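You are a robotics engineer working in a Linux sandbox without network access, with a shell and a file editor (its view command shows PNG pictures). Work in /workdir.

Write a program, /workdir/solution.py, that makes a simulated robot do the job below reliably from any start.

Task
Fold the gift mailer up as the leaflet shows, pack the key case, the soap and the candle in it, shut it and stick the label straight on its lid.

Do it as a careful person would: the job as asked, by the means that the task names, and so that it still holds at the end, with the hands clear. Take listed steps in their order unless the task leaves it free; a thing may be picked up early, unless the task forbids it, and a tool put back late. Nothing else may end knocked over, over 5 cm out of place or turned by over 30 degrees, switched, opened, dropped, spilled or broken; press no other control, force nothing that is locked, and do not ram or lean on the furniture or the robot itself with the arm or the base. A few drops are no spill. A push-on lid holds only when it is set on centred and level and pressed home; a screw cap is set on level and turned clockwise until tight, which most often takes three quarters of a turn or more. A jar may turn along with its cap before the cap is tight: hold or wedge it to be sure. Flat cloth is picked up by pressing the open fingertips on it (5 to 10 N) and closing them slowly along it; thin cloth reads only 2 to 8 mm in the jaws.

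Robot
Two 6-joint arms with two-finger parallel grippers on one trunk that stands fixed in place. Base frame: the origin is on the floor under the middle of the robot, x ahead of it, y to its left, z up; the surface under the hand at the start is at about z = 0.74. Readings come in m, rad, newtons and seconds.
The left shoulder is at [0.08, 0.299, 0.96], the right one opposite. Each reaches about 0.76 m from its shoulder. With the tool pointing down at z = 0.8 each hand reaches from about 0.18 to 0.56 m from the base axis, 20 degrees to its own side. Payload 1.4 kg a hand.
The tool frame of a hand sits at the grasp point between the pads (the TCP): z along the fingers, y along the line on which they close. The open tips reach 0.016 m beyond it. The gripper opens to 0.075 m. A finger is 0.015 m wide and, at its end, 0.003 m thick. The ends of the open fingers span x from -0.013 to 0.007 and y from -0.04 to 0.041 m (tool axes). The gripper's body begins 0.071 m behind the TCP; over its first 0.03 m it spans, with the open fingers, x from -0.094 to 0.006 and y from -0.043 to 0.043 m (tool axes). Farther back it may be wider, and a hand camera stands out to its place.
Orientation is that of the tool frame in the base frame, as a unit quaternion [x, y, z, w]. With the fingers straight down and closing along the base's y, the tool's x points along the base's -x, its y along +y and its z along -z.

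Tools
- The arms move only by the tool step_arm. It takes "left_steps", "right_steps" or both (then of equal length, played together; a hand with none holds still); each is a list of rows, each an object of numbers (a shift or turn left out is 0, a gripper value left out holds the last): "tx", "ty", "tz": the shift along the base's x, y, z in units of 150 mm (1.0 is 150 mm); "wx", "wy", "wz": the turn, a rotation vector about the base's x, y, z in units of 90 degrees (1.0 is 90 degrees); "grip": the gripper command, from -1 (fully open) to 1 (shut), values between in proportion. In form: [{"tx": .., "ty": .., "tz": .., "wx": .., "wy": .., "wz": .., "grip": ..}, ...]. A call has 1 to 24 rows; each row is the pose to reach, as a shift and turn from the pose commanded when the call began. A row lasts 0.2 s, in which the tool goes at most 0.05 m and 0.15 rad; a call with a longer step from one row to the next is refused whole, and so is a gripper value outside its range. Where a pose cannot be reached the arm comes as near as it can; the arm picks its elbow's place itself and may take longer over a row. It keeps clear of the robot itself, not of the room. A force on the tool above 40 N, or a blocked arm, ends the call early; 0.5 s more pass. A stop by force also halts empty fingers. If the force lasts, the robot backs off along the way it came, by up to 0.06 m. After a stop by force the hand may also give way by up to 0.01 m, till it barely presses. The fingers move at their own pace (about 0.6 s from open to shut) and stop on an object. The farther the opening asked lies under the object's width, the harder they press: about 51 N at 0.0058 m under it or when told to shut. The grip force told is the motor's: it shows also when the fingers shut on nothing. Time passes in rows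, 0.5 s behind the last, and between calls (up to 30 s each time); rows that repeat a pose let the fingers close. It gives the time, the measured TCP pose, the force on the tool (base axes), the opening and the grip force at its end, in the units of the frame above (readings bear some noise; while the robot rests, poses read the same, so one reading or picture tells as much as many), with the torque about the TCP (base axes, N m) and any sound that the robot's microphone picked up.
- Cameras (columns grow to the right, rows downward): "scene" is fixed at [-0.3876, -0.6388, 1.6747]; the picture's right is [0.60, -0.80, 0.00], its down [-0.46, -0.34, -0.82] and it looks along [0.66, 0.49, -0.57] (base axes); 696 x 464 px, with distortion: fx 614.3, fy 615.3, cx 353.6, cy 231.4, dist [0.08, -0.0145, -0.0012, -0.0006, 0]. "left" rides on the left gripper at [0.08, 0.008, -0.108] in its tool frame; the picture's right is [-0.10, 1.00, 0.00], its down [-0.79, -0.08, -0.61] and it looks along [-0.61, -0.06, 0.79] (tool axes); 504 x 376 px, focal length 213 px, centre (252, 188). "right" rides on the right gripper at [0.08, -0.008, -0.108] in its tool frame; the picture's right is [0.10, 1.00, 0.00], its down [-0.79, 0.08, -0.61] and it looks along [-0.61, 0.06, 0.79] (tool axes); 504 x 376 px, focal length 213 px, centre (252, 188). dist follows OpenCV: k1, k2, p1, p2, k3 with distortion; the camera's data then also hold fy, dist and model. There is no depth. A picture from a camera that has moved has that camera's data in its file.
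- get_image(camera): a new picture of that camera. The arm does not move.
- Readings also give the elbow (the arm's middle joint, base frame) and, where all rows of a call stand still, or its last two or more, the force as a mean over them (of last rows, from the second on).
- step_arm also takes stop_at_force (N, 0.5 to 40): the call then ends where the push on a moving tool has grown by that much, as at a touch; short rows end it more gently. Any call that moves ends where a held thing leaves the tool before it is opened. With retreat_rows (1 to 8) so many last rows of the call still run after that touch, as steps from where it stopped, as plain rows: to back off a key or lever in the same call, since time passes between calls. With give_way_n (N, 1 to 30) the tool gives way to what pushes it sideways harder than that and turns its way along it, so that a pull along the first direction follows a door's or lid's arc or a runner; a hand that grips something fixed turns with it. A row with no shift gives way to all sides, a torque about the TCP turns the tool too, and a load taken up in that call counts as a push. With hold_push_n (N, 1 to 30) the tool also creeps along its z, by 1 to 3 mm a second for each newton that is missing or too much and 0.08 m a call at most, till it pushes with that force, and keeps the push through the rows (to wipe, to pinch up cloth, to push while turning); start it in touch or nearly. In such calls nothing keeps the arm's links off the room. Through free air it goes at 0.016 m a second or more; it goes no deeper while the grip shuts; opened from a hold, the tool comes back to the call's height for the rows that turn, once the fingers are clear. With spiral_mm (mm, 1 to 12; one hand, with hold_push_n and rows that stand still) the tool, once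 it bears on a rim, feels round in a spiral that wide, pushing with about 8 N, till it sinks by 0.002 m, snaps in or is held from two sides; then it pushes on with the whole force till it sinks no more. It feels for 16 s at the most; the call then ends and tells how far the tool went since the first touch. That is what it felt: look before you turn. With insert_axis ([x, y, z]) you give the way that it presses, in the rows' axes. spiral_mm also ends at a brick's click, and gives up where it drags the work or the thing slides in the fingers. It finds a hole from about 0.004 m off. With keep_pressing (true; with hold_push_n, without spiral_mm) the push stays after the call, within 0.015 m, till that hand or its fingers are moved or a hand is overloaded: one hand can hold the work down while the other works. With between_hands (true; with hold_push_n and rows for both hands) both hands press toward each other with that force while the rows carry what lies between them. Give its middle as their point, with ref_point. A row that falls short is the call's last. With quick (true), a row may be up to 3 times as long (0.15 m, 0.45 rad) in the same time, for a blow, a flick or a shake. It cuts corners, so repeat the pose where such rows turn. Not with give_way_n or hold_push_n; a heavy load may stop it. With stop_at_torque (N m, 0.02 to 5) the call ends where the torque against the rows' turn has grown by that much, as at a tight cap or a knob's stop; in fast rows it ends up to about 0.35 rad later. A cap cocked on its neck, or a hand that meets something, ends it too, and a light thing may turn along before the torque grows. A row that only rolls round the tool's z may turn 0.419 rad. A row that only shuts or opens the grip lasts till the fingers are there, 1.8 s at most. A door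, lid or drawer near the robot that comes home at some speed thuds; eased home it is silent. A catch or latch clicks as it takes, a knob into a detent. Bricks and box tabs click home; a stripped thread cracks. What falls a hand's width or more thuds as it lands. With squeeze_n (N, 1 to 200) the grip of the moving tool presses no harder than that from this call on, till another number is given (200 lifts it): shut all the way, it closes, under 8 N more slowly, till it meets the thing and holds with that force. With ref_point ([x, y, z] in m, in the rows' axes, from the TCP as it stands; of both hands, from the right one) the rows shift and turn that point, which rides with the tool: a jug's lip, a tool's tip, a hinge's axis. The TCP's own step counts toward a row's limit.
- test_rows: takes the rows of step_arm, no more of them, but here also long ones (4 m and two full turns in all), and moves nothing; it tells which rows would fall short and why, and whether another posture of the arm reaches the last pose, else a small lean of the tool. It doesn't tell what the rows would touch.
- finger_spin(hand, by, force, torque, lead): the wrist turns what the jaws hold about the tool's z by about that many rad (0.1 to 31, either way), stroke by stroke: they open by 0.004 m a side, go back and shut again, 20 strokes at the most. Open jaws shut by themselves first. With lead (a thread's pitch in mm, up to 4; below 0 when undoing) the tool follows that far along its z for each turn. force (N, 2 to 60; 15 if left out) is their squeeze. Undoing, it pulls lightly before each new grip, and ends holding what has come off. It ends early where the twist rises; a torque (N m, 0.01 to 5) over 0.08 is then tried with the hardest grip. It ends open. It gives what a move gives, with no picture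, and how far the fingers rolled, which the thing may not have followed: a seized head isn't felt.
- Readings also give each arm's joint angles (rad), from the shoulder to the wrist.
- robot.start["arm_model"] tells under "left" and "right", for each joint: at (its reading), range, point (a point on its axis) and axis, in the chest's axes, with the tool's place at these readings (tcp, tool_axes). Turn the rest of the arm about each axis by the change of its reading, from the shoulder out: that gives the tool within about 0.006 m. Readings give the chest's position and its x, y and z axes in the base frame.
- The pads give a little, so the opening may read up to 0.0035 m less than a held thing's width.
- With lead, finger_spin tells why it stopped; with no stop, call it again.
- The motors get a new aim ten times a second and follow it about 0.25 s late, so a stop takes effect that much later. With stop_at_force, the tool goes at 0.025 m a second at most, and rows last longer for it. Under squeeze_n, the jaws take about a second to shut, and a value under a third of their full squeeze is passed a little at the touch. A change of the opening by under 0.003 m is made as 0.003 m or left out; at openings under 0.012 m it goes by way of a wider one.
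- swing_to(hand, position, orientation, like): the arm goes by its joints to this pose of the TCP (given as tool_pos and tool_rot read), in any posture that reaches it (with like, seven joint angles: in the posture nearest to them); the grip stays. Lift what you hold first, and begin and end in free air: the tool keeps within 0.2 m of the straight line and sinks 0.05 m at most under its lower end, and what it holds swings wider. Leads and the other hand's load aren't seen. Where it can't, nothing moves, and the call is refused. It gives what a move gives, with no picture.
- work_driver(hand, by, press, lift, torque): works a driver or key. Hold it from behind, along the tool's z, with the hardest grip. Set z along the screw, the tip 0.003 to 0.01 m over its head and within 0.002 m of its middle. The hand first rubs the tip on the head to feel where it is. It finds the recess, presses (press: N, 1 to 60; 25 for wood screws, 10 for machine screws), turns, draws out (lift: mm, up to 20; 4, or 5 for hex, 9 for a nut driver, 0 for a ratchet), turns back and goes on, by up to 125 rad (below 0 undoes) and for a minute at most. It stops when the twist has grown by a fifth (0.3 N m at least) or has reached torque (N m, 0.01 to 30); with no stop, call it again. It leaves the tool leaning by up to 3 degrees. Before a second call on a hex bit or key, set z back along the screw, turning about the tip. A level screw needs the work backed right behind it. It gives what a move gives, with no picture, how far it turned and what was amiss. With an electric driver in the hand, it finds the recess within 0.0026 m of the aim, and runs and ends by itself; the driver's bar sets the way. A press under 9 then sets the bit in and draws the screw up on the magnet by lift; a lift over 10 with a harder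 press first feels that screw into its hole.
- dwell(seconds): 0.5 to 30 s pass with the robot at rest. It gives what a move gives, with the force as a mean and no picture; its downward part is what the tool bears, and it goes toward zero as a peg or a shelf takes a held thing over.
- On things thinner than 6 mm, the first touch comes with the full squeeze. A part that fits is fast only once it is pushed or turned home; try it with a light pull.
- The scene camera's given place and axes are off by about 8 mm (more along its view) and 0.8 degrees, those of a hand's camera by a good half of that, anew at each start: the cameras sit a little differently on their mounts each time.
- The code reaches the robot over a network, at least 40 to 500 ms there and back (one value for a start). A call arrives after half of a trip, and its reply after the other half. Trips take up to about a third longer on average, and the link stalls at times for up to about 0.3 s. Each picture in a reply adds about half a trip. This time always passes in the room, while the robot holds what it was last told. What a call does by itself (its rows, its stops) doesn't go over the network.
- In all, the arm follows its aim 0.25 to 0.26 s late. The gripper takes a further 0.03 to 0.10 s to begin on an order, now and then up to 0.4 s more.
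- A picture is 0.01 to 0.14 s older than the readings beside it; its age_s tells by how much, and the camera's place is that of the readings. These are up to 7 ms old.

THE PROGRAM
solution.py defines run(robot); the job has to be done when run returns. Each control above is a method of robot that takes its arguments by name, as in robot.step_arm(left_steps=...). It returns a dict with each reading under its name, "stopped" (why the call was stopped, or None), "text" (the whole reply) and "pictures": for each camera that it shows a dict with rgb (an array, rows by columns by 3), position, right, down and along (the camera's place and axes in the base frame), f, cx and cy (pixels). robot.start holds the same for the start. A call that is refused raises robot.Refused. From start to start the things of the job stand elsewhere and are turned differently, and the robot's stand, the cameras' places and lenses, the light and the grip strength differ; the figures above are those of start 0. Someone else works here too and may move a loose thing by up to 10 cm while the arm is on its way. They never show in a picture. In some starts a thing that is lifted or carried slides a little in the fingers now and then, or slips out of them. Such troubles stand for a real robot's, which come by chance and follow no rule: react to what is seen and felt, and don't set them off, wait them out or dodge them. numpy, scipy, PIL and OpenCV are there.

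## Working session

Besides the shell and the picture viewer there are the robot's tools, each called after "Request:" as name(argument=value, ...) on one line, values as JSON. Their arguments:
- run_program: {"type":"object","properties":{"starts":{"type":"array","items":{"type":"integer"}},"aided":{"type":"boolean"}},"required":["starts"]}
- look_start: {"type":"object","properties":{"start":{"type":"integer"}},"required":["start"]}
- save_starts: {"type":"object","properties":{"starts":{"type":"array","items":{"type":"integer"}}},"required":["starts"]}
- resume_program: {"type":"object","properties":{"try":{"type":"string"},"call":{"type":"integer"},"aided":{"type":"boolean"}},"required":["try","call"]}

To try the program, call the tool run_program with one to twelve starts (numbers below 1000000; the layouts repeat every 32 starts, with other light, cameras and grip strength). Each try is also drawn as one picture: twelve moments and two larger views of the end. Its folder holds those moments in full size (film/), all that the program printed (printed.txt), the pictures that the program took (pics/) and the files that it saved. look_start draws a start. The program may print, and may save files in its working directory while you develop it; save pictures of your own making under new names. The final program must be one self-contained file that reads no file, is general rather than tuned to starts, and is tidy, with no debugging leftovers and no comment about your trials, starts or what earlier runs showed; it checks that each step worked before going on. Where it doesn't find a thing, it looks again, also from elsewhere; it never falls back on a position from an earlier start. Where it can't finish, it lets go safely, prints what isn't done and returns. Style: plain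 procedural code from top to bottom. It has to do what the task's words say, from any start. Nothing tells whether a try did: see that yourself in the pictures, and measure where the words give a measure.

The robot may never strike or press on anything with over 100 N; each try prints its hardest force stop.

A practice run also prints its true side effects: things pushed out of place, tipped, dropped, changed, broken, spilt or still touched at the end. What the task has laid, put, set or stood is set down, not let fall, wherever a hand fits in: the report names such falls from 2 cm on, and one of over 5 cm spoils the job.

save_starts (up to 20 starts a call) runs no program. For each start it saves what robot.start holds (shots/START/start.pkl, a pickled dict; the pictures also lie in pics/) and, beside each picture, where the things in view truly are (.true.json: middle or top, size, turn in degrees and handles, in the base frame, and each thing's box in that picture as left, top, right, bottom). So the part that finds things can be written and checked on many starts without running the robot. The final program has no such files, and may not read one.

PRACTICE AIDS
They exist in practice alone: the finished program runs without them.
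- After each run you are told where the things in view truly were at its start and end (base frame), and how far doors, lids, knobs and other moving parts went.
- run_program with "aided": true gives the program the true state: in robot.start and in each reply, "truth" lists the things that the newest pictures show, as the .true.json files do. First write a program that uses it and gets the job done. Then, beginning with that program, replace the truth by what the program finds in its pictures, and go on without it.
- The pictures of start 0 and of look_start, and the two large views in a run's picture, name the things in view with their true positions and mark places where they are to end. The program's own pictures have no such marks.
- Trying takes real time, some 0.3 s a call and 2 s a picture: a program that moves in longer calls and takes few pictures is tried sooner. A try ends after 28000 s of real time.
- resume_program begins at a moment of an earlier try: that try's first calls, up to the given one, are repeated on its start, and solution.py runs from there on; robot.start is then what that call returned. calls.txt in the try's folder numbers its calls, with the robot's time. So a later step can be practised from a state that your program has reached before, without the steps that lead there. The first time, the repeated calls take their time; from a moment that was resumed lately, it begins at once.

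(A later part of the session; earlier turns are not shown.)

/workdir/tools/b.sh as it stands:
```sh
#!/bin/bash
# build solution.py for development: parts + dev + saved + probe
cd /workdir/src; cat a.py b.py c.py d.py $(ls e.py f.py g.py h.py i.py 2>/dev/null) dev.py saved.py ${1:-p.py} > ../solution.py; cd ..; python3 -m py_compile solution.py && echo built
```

```bash
cd /workdir && cat src/g.py src/h.py
```

```text
# ---------------------------------------------------------------- the gifts

GIFT_HEIGHT = 17
GIFT_SIDE = 0.39
# Each gift's half length and half width (mm), the colour of its sides, and the patches on its top.
# A colour is the logarithm of red over green, of green over blue and half that of green, less those of the table.
GIFTS = {"key case": (42.5, 24, (0.75, -0.3, -0.6), [(42.5, 24, (0.65, -0.22, -0.42))]),
         "soap": (37.5, 23, (-0.08, 0, -0.1), [(37.5, 23, (-0.09, -0.1, 0.17)), (18, 23, (-0.33, 0.22, -0.07))]),
         "candle": (27, 27, (0.18, 0.6, -0.3), [(27, 27, (0.1, 0.35, -0.1)), (24, 24, (-0.07, -0.09, 0.2))])}


def colour_map(pic, xs, ys, z):
    """A map of the colours at height z against the table round them, in which the mailer and the robot are left out."""
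    r, g, b = np.log(cv2.GaussianBlur(pic["rgb"].astype(np.float32), (0, 0), 0.6) + 4).transpose(2, 0, 1)
    colours = np.dstack([r - g, g - b, g / 2])
    wood = np.median(colours[(r - b > 0.25) & (r - g > 0.05) & (r - g < 0.4)], 0)
    f = np.dstack([top_view(pic, c, xs, ys, z) for c in (colours - wood).transpose(2, 0, 1)]).astype(np.float32)
    plain = ((abs(f[..., 0]) < 0.07) & (abs(f[..., 1] - 0.08) < 0.15)).astype(np.float32)
    keep = (f[..., 0] + f[..., 1] > -0.35) & (top_view(pic, pic["teal"], xs, ys, z) < 0.22)
    f -= cv2.blur(np.nan_to_num(f) * plain[..., None], (35, 35)) / (cv2.blur(plain, (35, 35))[..., None] + 0.02)
    return np.where(keep[..., None], np.clip(f, -0.6, (0.8, 0.8, 0.25)), 0).astype(np.float32)


def gift_template(name, yaw, side):
    """The looks and the shape of a gift in a map of 2 mm cells, where its foot shows shifted by side (mm)."""
    length, width, side_colour, patches = GIFTS[name]
    xy = np.dstack(np.mgrid[-70:71:2, -70:71:2])

    def cover(a, b, shift=0):
        u, v = np.abs((xy - shift) @ rot(EZ, yaw)[:2, :2]).transpose(2, 0, 1)
        return np.clip(0.5 + (a - np.hypot(u, v) if length == width else np.minimum(a - u, b - v)) / 2.5, 0, 1)
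    shape = np.max([cover(length, width, t * side) for t in (0, 0.33, 0.67, 1)], 0)
    image = shape[..., None] * side_colour
    for a, b, colour in patches:
        image += cover(a, b)[..., None] * (colour - image)
    return image.astype(np.float32), shape.astype(np.float32)


def match_gift(pic, name, centre, span, floor, yaws):
    """The score, place and yaw of the best match for a gift within span of centre."""
    z, eye, scores = TABLE + (floor + GIFT_HEIGHT) / 1000, camera(pic)[:3, 3], []
    steps = 0.002 * np.arange(-35 - int(span / 0.002), 36 + int(span / 0.002))
    f = colour_map(pic, centre[0] + steps, centre[1] + steps, z)
    for yaw in yaws[:1] if name == "candle" else yaws:
        image, shape = gift_template(name, yaw, (eye[:2] - centre) * GIFT_HEIGHT / (eye[2] - z))
        counts = shape if floor else cv2.dilate(shape, np.ones((7, 7)))
        gain = 2 * cv2.matchTemplate(f, image, cv2.TM_CCORR) - cv2.matchTemplate((f * f).sum(2), counts, cv2.TM_CCORR)
        scores.append(gain / (image * image).sum())
    k, i, j = np.unravel_index(np.argmax(scores), np.shape(scores))
    return np.max(scores), *(centre + steps[[i + 35, j + 35]]), yaws[k]


def see_gift(pic, name, centre, span, floor=0):
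    """The pose of a gift that lies within span of centre, floor mm above the table, or None."""
    n = int(np.ceil(span / 0.1))
    tiles = centre + span * (np.mgrid[1 - n:n:2, 1 - n:n:2].reshape(2, -1).T / n)
    _, x, y, yaw = max(match_gift(pic, name, tile, span / n, floor, np.arange(0, 180, 12)) for tile in tiles)
    score, x, y, yaw = match_gift(pic, name, np.array([x, y]), 0.012, floor, yaw + np.arange(-10, 11, 2))
    pic["score"] = score  #D
    return raised(on_table(x, y, yaw), floor) if score > 0.36 else None


def find_gifts(*names):
    """Look for gifts on the left half of the table, from more and more places."""
    missing = set(names)
    for view in (None, (0.42, 0.33, 5), (0.53, 0.33, 25), (0.31, 0.33, 0), (0.39, 0.5, 10), (0.5, 0.47, 25), (0.35, 0.12, 0), (0.5, 0.12, 20)):
        if not missing:
            return
        if view:
            travel(LEFT, pointing((*view[:2], 0.97), 0, view[2], 0), jaws=75)
        pic = picture(LEFT)
        for name in sorted(missing):
            G = see_gift(pic, name, np.array([0.46, 0.33]), 0.3)
            if G is not None and (abs((inv(box()) @ G)[:2, 3]) > (0.09, 0.055)).any():
                state["gifts"][name] = G
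                missing.remove(name)
    if missing:
        raise Trouble(f"the {min(missing)} is not to be seen")


def gift_grip(name):
    """The best grip across a gift that the left arm can reach, in the room and in the gift's frame, and its lean."""
    G, options = state["gifts"][name], []
    others = [T[:3, 3] for other, T in state["gifts"].items() if other != name and T is not None]
    for turn in range(0, 360, 15 if name == "candle" else 180):
        for lean, skew, shift in ((15, 0, 0), (25, 0, 0), (35, 0, 0), (42, 0, 0), (0, 0, 0), (-15, 0, 0), (0, 20, 0), (0, -20, 0),
                                  *[(far, skew, 5 + abs(skew) / 2.5) for far in (42, 48) for skew in (0, 12, -12, 25, -25)]):
            at = (0 if name == "candle" else shift, 0, 6)
            T = G @ about((0, 0, 0), EZ, turn) @ hand(RIGHT, at, skew, lean)
            if min(slack(LEFT, T), slack(LEFT, raised(T, 70))) > 0.12:
                fingers = apply(T, [(0, -0.04, 0.016), (0, 0.04, 0.016)])
                room = min([0.07] + [np.linalg.norm(p - finger) for p in others for finger in fingers])
                cost = max(lean, 45 - lean * 2) + abs(skew) + 5 * abs(inverse(LEFT, T)[5]) - 1000 * room
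                options.append((cost, T, hand(RIGHT, at, 0, lean), lean))
    if not options:
        raise Trouble(f"the {name} is out of reach")
    return min(options, key=lambda option: option[0])[1:]


def holds_gift(name):
    return -6 < opening(LEFT) - 2 * GIFTS[name][1] < 6


def pick_gift(name, height):
    """Lift a gift so many mm off the table.  Gives the hand's pose in the gift's frame."""
    for _ in range(8):
        if state["gifts"].get(name) is None:
            find_gifts(name)
        above = raised(gift_grip(name)[0], 70)
        travel(LEFT, raised(above, 30) if slack(LEFT, raised(above, 30)) > 0.1 else above, above, jaws=75)
        state["gifts"][name] = see_gift(picture(LEFT), name, state["gifts"][name][:2, 3], 0.1)
        if state["gifts"][name] is None:
            continue
        T, grip, _ = gift_grip(name)
        far, wide = distance(raised(T, 70), above)
        if far > 0.025 or wide > 0.6:
            continue
        go(LEFT, raised(T, 40), raised(T, 22), step=20)
        G = see_gift(picture(LEFT), name, state["gifts"][name][:2, 3], 0.1)
        print("low", G is not None and "%.0f" % (1000 * distance(G, state["gifts"][name])[0]), end=" ")  #D
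        if G is None or distance(G, state["gifts"][name])[0] < 0.01:
            go(LEFT, T, step=6)
            print("dz%.0f" % (1000 * (tip(where(LEFT))[2] - tip(T)[2])), end=" ")  #D
        if tip(where(LEFT))[2] < tip(T)[2] + 0.007:
            settle(LEFT, T)
            set_jaws(LEFT, 0, squeeze_n=30)
        print(name[:3], "%.0f" % opening(LEFT), end=" ")  #D
        if holds_gift(name):
            go(LEFT, raised(T, 20), raised(T, height), step=15)
            if holds_gift(name):
                return grip
        set_jaws(LEFT, 75)
        go(LEFT, raised(T, 70))
    raise Trouble(f"the {name} could not be picked up")


def set_gift_down(name, T):
    """Lower the gift until it bears on something, and let go.  False if it was lost on the way."""
    held = holds_gift(name)
    if held:
        go(LEFT, raised(T, 5), step=12)
        settle(LEFT, raised(T, 4))
        feel_down(LEFT, 12)
        held = holds_gift(name)
        set_jaws(LEFT, opening(LEFT) + 5, squeeze_n=200)
        go(LEFT, raised(T, 22), raised(T, 26), (raised(T, 50), 30), raised(T, 100), step=12)
    return held


def park_gift(name):
    """Set a gift down in a free place farther to the left, where it lies along the arm."""
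    grip, start = pick_gift(name, 32), spot(state["gifts"][name])
    others = [spot(G) for other, G in state["gifts"].items() if other != name and G is not None]
    places = [on_table(x, y, np.angle(0.06 - x + 1j * (0.3 - y), True))
              for x in max(0.35, state["edge"] + 0.04) + np.arange(0, 0.16, 0.05) for y in (0.455, 0.51, 0.565)]
    G = max((G for G in places if min(slack(LEFT, G @ grip), slack(LEFT, raised(G @ grip, 100))) > 0.1),
            key=lambda G: min([0.115] + [abs(spot(G) - other) for other in others]) - 0.02 * abs(spot(G) - start))
    go(LEFT, raised(G @ grip, 32), step=20)
    state["gifts"][name] = G if set_gift_down(name, G @ grip) else None


def park_gifts(*names):
    """Move these gifts if they lie in the mailer's way, or so that the grip on them would not fit into it."""
    for _ in range(12):
        find_gifts(*[name for name in names if state["gifts"].get(name) is None])
        awkward = [name for name in names if state["gifts"][name][1, 3] < GIFT_SIDE + 0.04 or not 15 <= gift_grip(name)[2] <= 42]
        if not awkward:
            return
        park_gift(max(awkward, key=lambda name: state["gifts"][name][1, 3]))
    raise Trouble("the gifts could not be moved out of the way")


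def pack(name, floor):
    """Lay a gift in the middle of the mailer, on what lies there already up to the height floor (mm)."""
    for _ in range(4):
        park_gifts(name)
        grip = pick_gift(name, 70)

        def at(x, y, z):
            return box() @ offset(x, y, z) @ about((0, 0, 0), EZ, 180) @ pose([-tip(grip)[0], 0, 0]) @ grip
        find_box("scene", RIGHT)
        travel(LEFT, at(-190, 170, 190), at(-150, 0, 190))
        go(LEFT, at(-70, -10, 140), at(0, -5, 110))
        settle(LEFT, at(0, 0, 90))
        laid = set_gift_down(name, at(0, 0, floor))
        go(LEFT, (at(-20, -10, 130), 60))
        fell_in = not laid and see_gift(picture(LEFT), name, box()[:2, 3], 0.05, floor) is not None
        print("packed", laid, end=" "); gt(name)  #D
        go(LEFT, at(-70, -10, 150), at(-150, 0, 190), at(-190, 170, 190))
        state["gifts"][name] = None
        if laid or fell_in:
            return
    raise Trouble(f"the {name} is not in the mailer")


def pack_gifts():
    """The mailer is turned along the left arm for this, so that its open lid is clear of the wrist."""
    slide(LEFT, on_table(0.42, 0, -42))
    let_go(LEFT)
    travel(LEFT, parked(LEFT))
    for level, name in enumerate(GIFTS):
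        pack(name, 3 + level * GIFT_HEIGHT)
    mark("packed")  #D


# ---------------------------------------------------------------- the label

FEEDER_HEIGHT = 75
LABEL_PLACE = offset(19.5, 0, 71.5)
PINCHED = 24
# How white the label's parts are, as half width, near end, far end (mm) and share: paper, address, bar code, heading.
LABEL_PRINT = ((30, -45, 27.5, 1), (25, -2, 20, 0.8), (22, -38, -20, 0.6), (26, 32, 41, 0.4))


def see_label(pic, L, span, turn, least=0.65, hidden=0):
    """The pose of the label in the plane of L, within span (mm) and turn (degrees) of it, or None.  Its near end may be hidden."""
    paper, C = cv2.GaussianBlur(pic["rgb"][..., ::2].min(2).astype(np.float32), (0, 0), 0.7), camera(pic)
    for cell, span, turns in ((2.5, span, np.arange(-turn, turn + 1, 5)), (0.7, 4, np.arange(-4, 4.1, 0.8))):
        n, m, cut = int(55 / cell), int(span / cell), int(hidden / cell)
        x, y = cell * np.mgrid[-n:n + 1, -n:n + 1]
        looks, scores = np.zeros(x.shape, np.float32), []
        for half, near, far, white in LABEL_PRINT:
            looks += np.clip(0.5 + np.min([half - abs(x), y - near, far - y], 0) / (cell + 1), 0, 1) * (white - looks)
        x, y = cell / 1000 * np.mgrid[-n - m:n + m + 1, -n - m:n + m + 1]
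        for deg in turns:
            seen = sample(paper, project(pic, C, apply(L @ about((0, 0, 0), EZ, deg), np.dstack([x, y, 0 * x]))), np.median(paper))
            seen += 0.5 * np.sin(1e3 * x)
            scores.append(cv2.matchTemplate(seen[:, cut:], looks[:, cut:], cv2.TM_CCOEFF_NORMED))
        k, i, j = np.unravel_index(np.argmax(scores), np.shape(scores))
        L = L @ about((0, 0, 0), EZ, turns[k]) @ offset(cell * (i - m), cell * (j - m), 0)
    pic["score"] = np.max(scores)  #D
    return L if np.max(scores) > least else None


def find_label():
    """Look for the label on its feeder, from more and more places."""
    for view in ((0.41, -0.33, 6, 0), None, (0.3, -0.33, -12, 0), (0.52, -0.33, 10, 0), (0.45, -0.3, 5, 75), (0.45, -0.36, 5, -75)):
        if view:
            travel(RIGHT, pointing((*view[:2], 0.98), 0, *view[2:]), jaws=75)
        L = see_label(picture(RIGHT if view else "scene"), raised(on_table(0.42, -0.33, -90), FEEDER_HEIGHT), 240, 50, 0.8)
        if L is not None:
            state["label"] = L
            print("label", view, "%.2f %.2f" % (*L[:2, 3],))  #D
            return
    raise Trouble("the label is not to be seen")


def label_jaws(L, y, z, gap, slope, side, lean):
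    """The right hand with its pads sloping down toward the label, and its lower fingertip y mm from the label's near end."""
    return L @ hand(RIGHT, (0, y - 45, z), 90 - 90 * side, lean, side * (90 - slope), (1, side * gap / 2, 16)), gap


def label_way(slope, side, lean):
    """The hand's way to a view of the label, under its free end, up into a pinch and off the feeder."""
    (sn, cs), gap = sincos(slope), min(75, 22 / sincos(slope)[1])
    way = [label_jaws(state["label"], *step, slope, side, lean) for step in (
        (25, 50, 75), (-8, 25, gap), (-6, -11 * sn - 2, gap), (11 * cs, -11 * sn - 2, gap), (15, 3, gap), (17, 5, 0), (25, 45, 0), (35, 95, 0))]
    return [(way[0][0] @ offset(-40, 0, 0), 75)] + way[1:]


def take_label():
    """Pinch the end of the label that stands out from its feeder, and peel it off.  Gives how the hand is turned to it."""
    options = [(slope, side, lean) for slope in (55, 45, 65, 72, 77) for side in (1, -1) for lean in (0, 15, -15, -30)]
    for _ in range(5):
        stance = max(options, key=lambda o: min(0.12, *[slack(RIGHT, T) for T, _ in label_way(*o)]) - abs(o[2]) / 500)
        view = label_way(*stance)[0][0]
        travel(RIGHT, raised(view, 40), view, jaws=75)
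        L = see_label(picture(RIGHT), state["label"], 30, 10)
        print(stance, L is not None and np.round(1000 * untwist(inv(state["label"]) @ L)[:2]), end=" ")  #D
        if L is None:
            find_label()
            continue
        state["label"] = L
        _, above, before, under, up, pinch, *off = label_way(*stance)
        go(RIGHT, above, before, step=12)
        settle(RIGHT, before[0])
        go(RIGHT, under, up, step=3)
        go(RIGHT, pinch, step=1.6)
        set_jaws(RIGHT, 0)
        lt("pinch", L)  #D
        go(RIGHT, *off, step=6)
        if see_label(picture("scene"), L, 8, 5, 0.8) is None:
            return stance[1:]
    raise Trouble("the label could not be taken off its feeder")


def over_label():
    return box() @ hand(LEFT, (-35, 60, 150), 0, 22)


def turn_box():
    """Push the shut mailer out and round, so that it faces the right arm."""
    for _ in range(4):
        B, turn, far = box(), -58 - yaw_of(box()), 1000 * (0.44 - box()[0, 3])
        if abs(turn) < 12 and far < 20:
            return
        far = max(far, 25)
        x = np.clip(190 * turn / far, -65, 65)

        def push(x, y, z):
            return B @ hand(RIGHT, (x, y, z), 0, 10, 14)
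        travel(RIGHT, push(x, -75, 130), jaws=0)
        go(RIGHT, push(x, -70, 30), step=20)
        go(RIGHT, push(x - 0.15 * far, 1.2 * far - 58, 30), step=8)
        go(RIGHT, push(x, 1.2 * far - 80, 30), push(x, 1.2 * far - 85, 130))
        expect_box(B @ offset(-0.25 * far, 0.9 * far, 0) @ about((0, 0, 0), EZ, x * far / 190), 20, 15)
        travel(RIGHT, away(RIGHT))
        find_box("scene", LEFT, RIGHT)
        tell("turned %.3f %.3f %.0f" % (*box()[:2, 3], yaw_of(box())))  #D
    raise Trouble("the mailer could not be turned toward the label")


def hanging(T, side, lean):
    """The plane of a label that droops from the pads of a hand at T."""
    return T @ inv(label_jaws(np.eye(4), PINCHED, 0, 0, 0, side, lean)[0]) @ about((0, PINCHED - 45, 0), -EX, 7)


def lay_label(side, lean):
    """Lay the label on the lid, far end first, and hold it down with a finger while the other hand lets go."""
    place, error = box() @ LABEL_PLACE, np.eye(4)

    def at(chord, z=0, back=0, gap=0):
        sn, cs = sincos(chord)
        return label_jaws(place @ inv(error), 90 - (90 - PINCHED) * cs - back, (90 - PINCHED) * sn + z, gap, 30, side, lean)
    travel(LEFT, over_label(), jaws=75)
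    find_box("scene", LEFT)
    place = box() @ LABEL_PLACE
    travel(RIGHT, at(37, 70, 30)[0])
    go(RIGHT, at(37, 12))
    settle(RIGHT, at(37, 12)[0])
    pic = picture(LEFT)
    fit_box(pic)
    place, L = box() @ LABEL_PLACE, hanging(where(RIGHT), side, lean)
    seen = see_label(pic, L, 15, 10, 0.55, 38)
    print("hover %.2f" % pic["score"], seen is not None and np.round(untwist(inv(L) @ seen) * np.repeat([1000, 57.3], 3))[[0, 1, 5]], end=" ")  #D
    if seen is None:
        return False
    error = inv(L) @ seen
    go(RIGHT, at(37, 6))
    settle(RIGHT, at(37, 6)[0])
    go(RIGHT, *[at(chord) for chord in (37, 30, 22, 14, 6, 3)], step=3)
    settle(RIGHT, at(3)[0])
    go(LEFT, (dab(0, 30, 30), 0))
    for y in (30, 12):
        go(LEFT, dab(0, y, 8), dab(0, y, 3), step=10)
        feel_down(LEFT, 12)
    go(RIGHT, at(3, 0, 0, 12), at(3, 0, 45, 12), step=2)
    go(RIGHT, shifted(aimed(RIGHT), 70, 0, 30))
    travel(RIGHT, away(RIGHT))
    return True


def dab(x, y, z):
    return box() @ LABEL_PLACE @ hand(LEFT, (x, y, z), 0, 30)


def press_label():
    """Dab the label down all over, from its middle outward, as deep as the finger presses now."""
    depth = 1000 * apply(inv(box() @ LABEL_PLACE), tip(aimed(LEFT)))[2]
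    places = [(x, y) for y in (0, -13, -26, -39, 13, 26, 39) for x in (0, -22, 22)]
    go(LEFT, raised(aimed(LEFT), 12), *[dab(x, y, depth + z) for x, y in places for z in (12, 0, 0, 12)], step=14)
    go(LEFT, dab(0, 30, 30), (over_label(), 75))


def stick_label():
    turn_box()
    for _ in range(3):
        if lay_label(*take_label()):
            break
    else:
        raise Trouble("the label is not in the fingers")
    press_label()
    find_box("scene", LEFT)
    L = see_label(picture(LEFT), box() @ LABEL_PLACE, 25, 15)
    if L is None:
        raise Trouble("the label is not to be seen on the lid")
    miss, askew = distance(box() @ LABEL_PLACE, L)
    print("seen %.0f %.0f" % (1000 * miss, np.degrees(askew)), end=" "); lt("end", box() @ LABEL_PLACE)  #D
    if miss > 0.01 or askew > 0.1:
        raise Trouble("the label does not sit straight in its place")
```

```bash
cd /workdir && tools/b.sh && rm -rf tmp/src066 && cp -r src tmp/src066
```

```text
built
```

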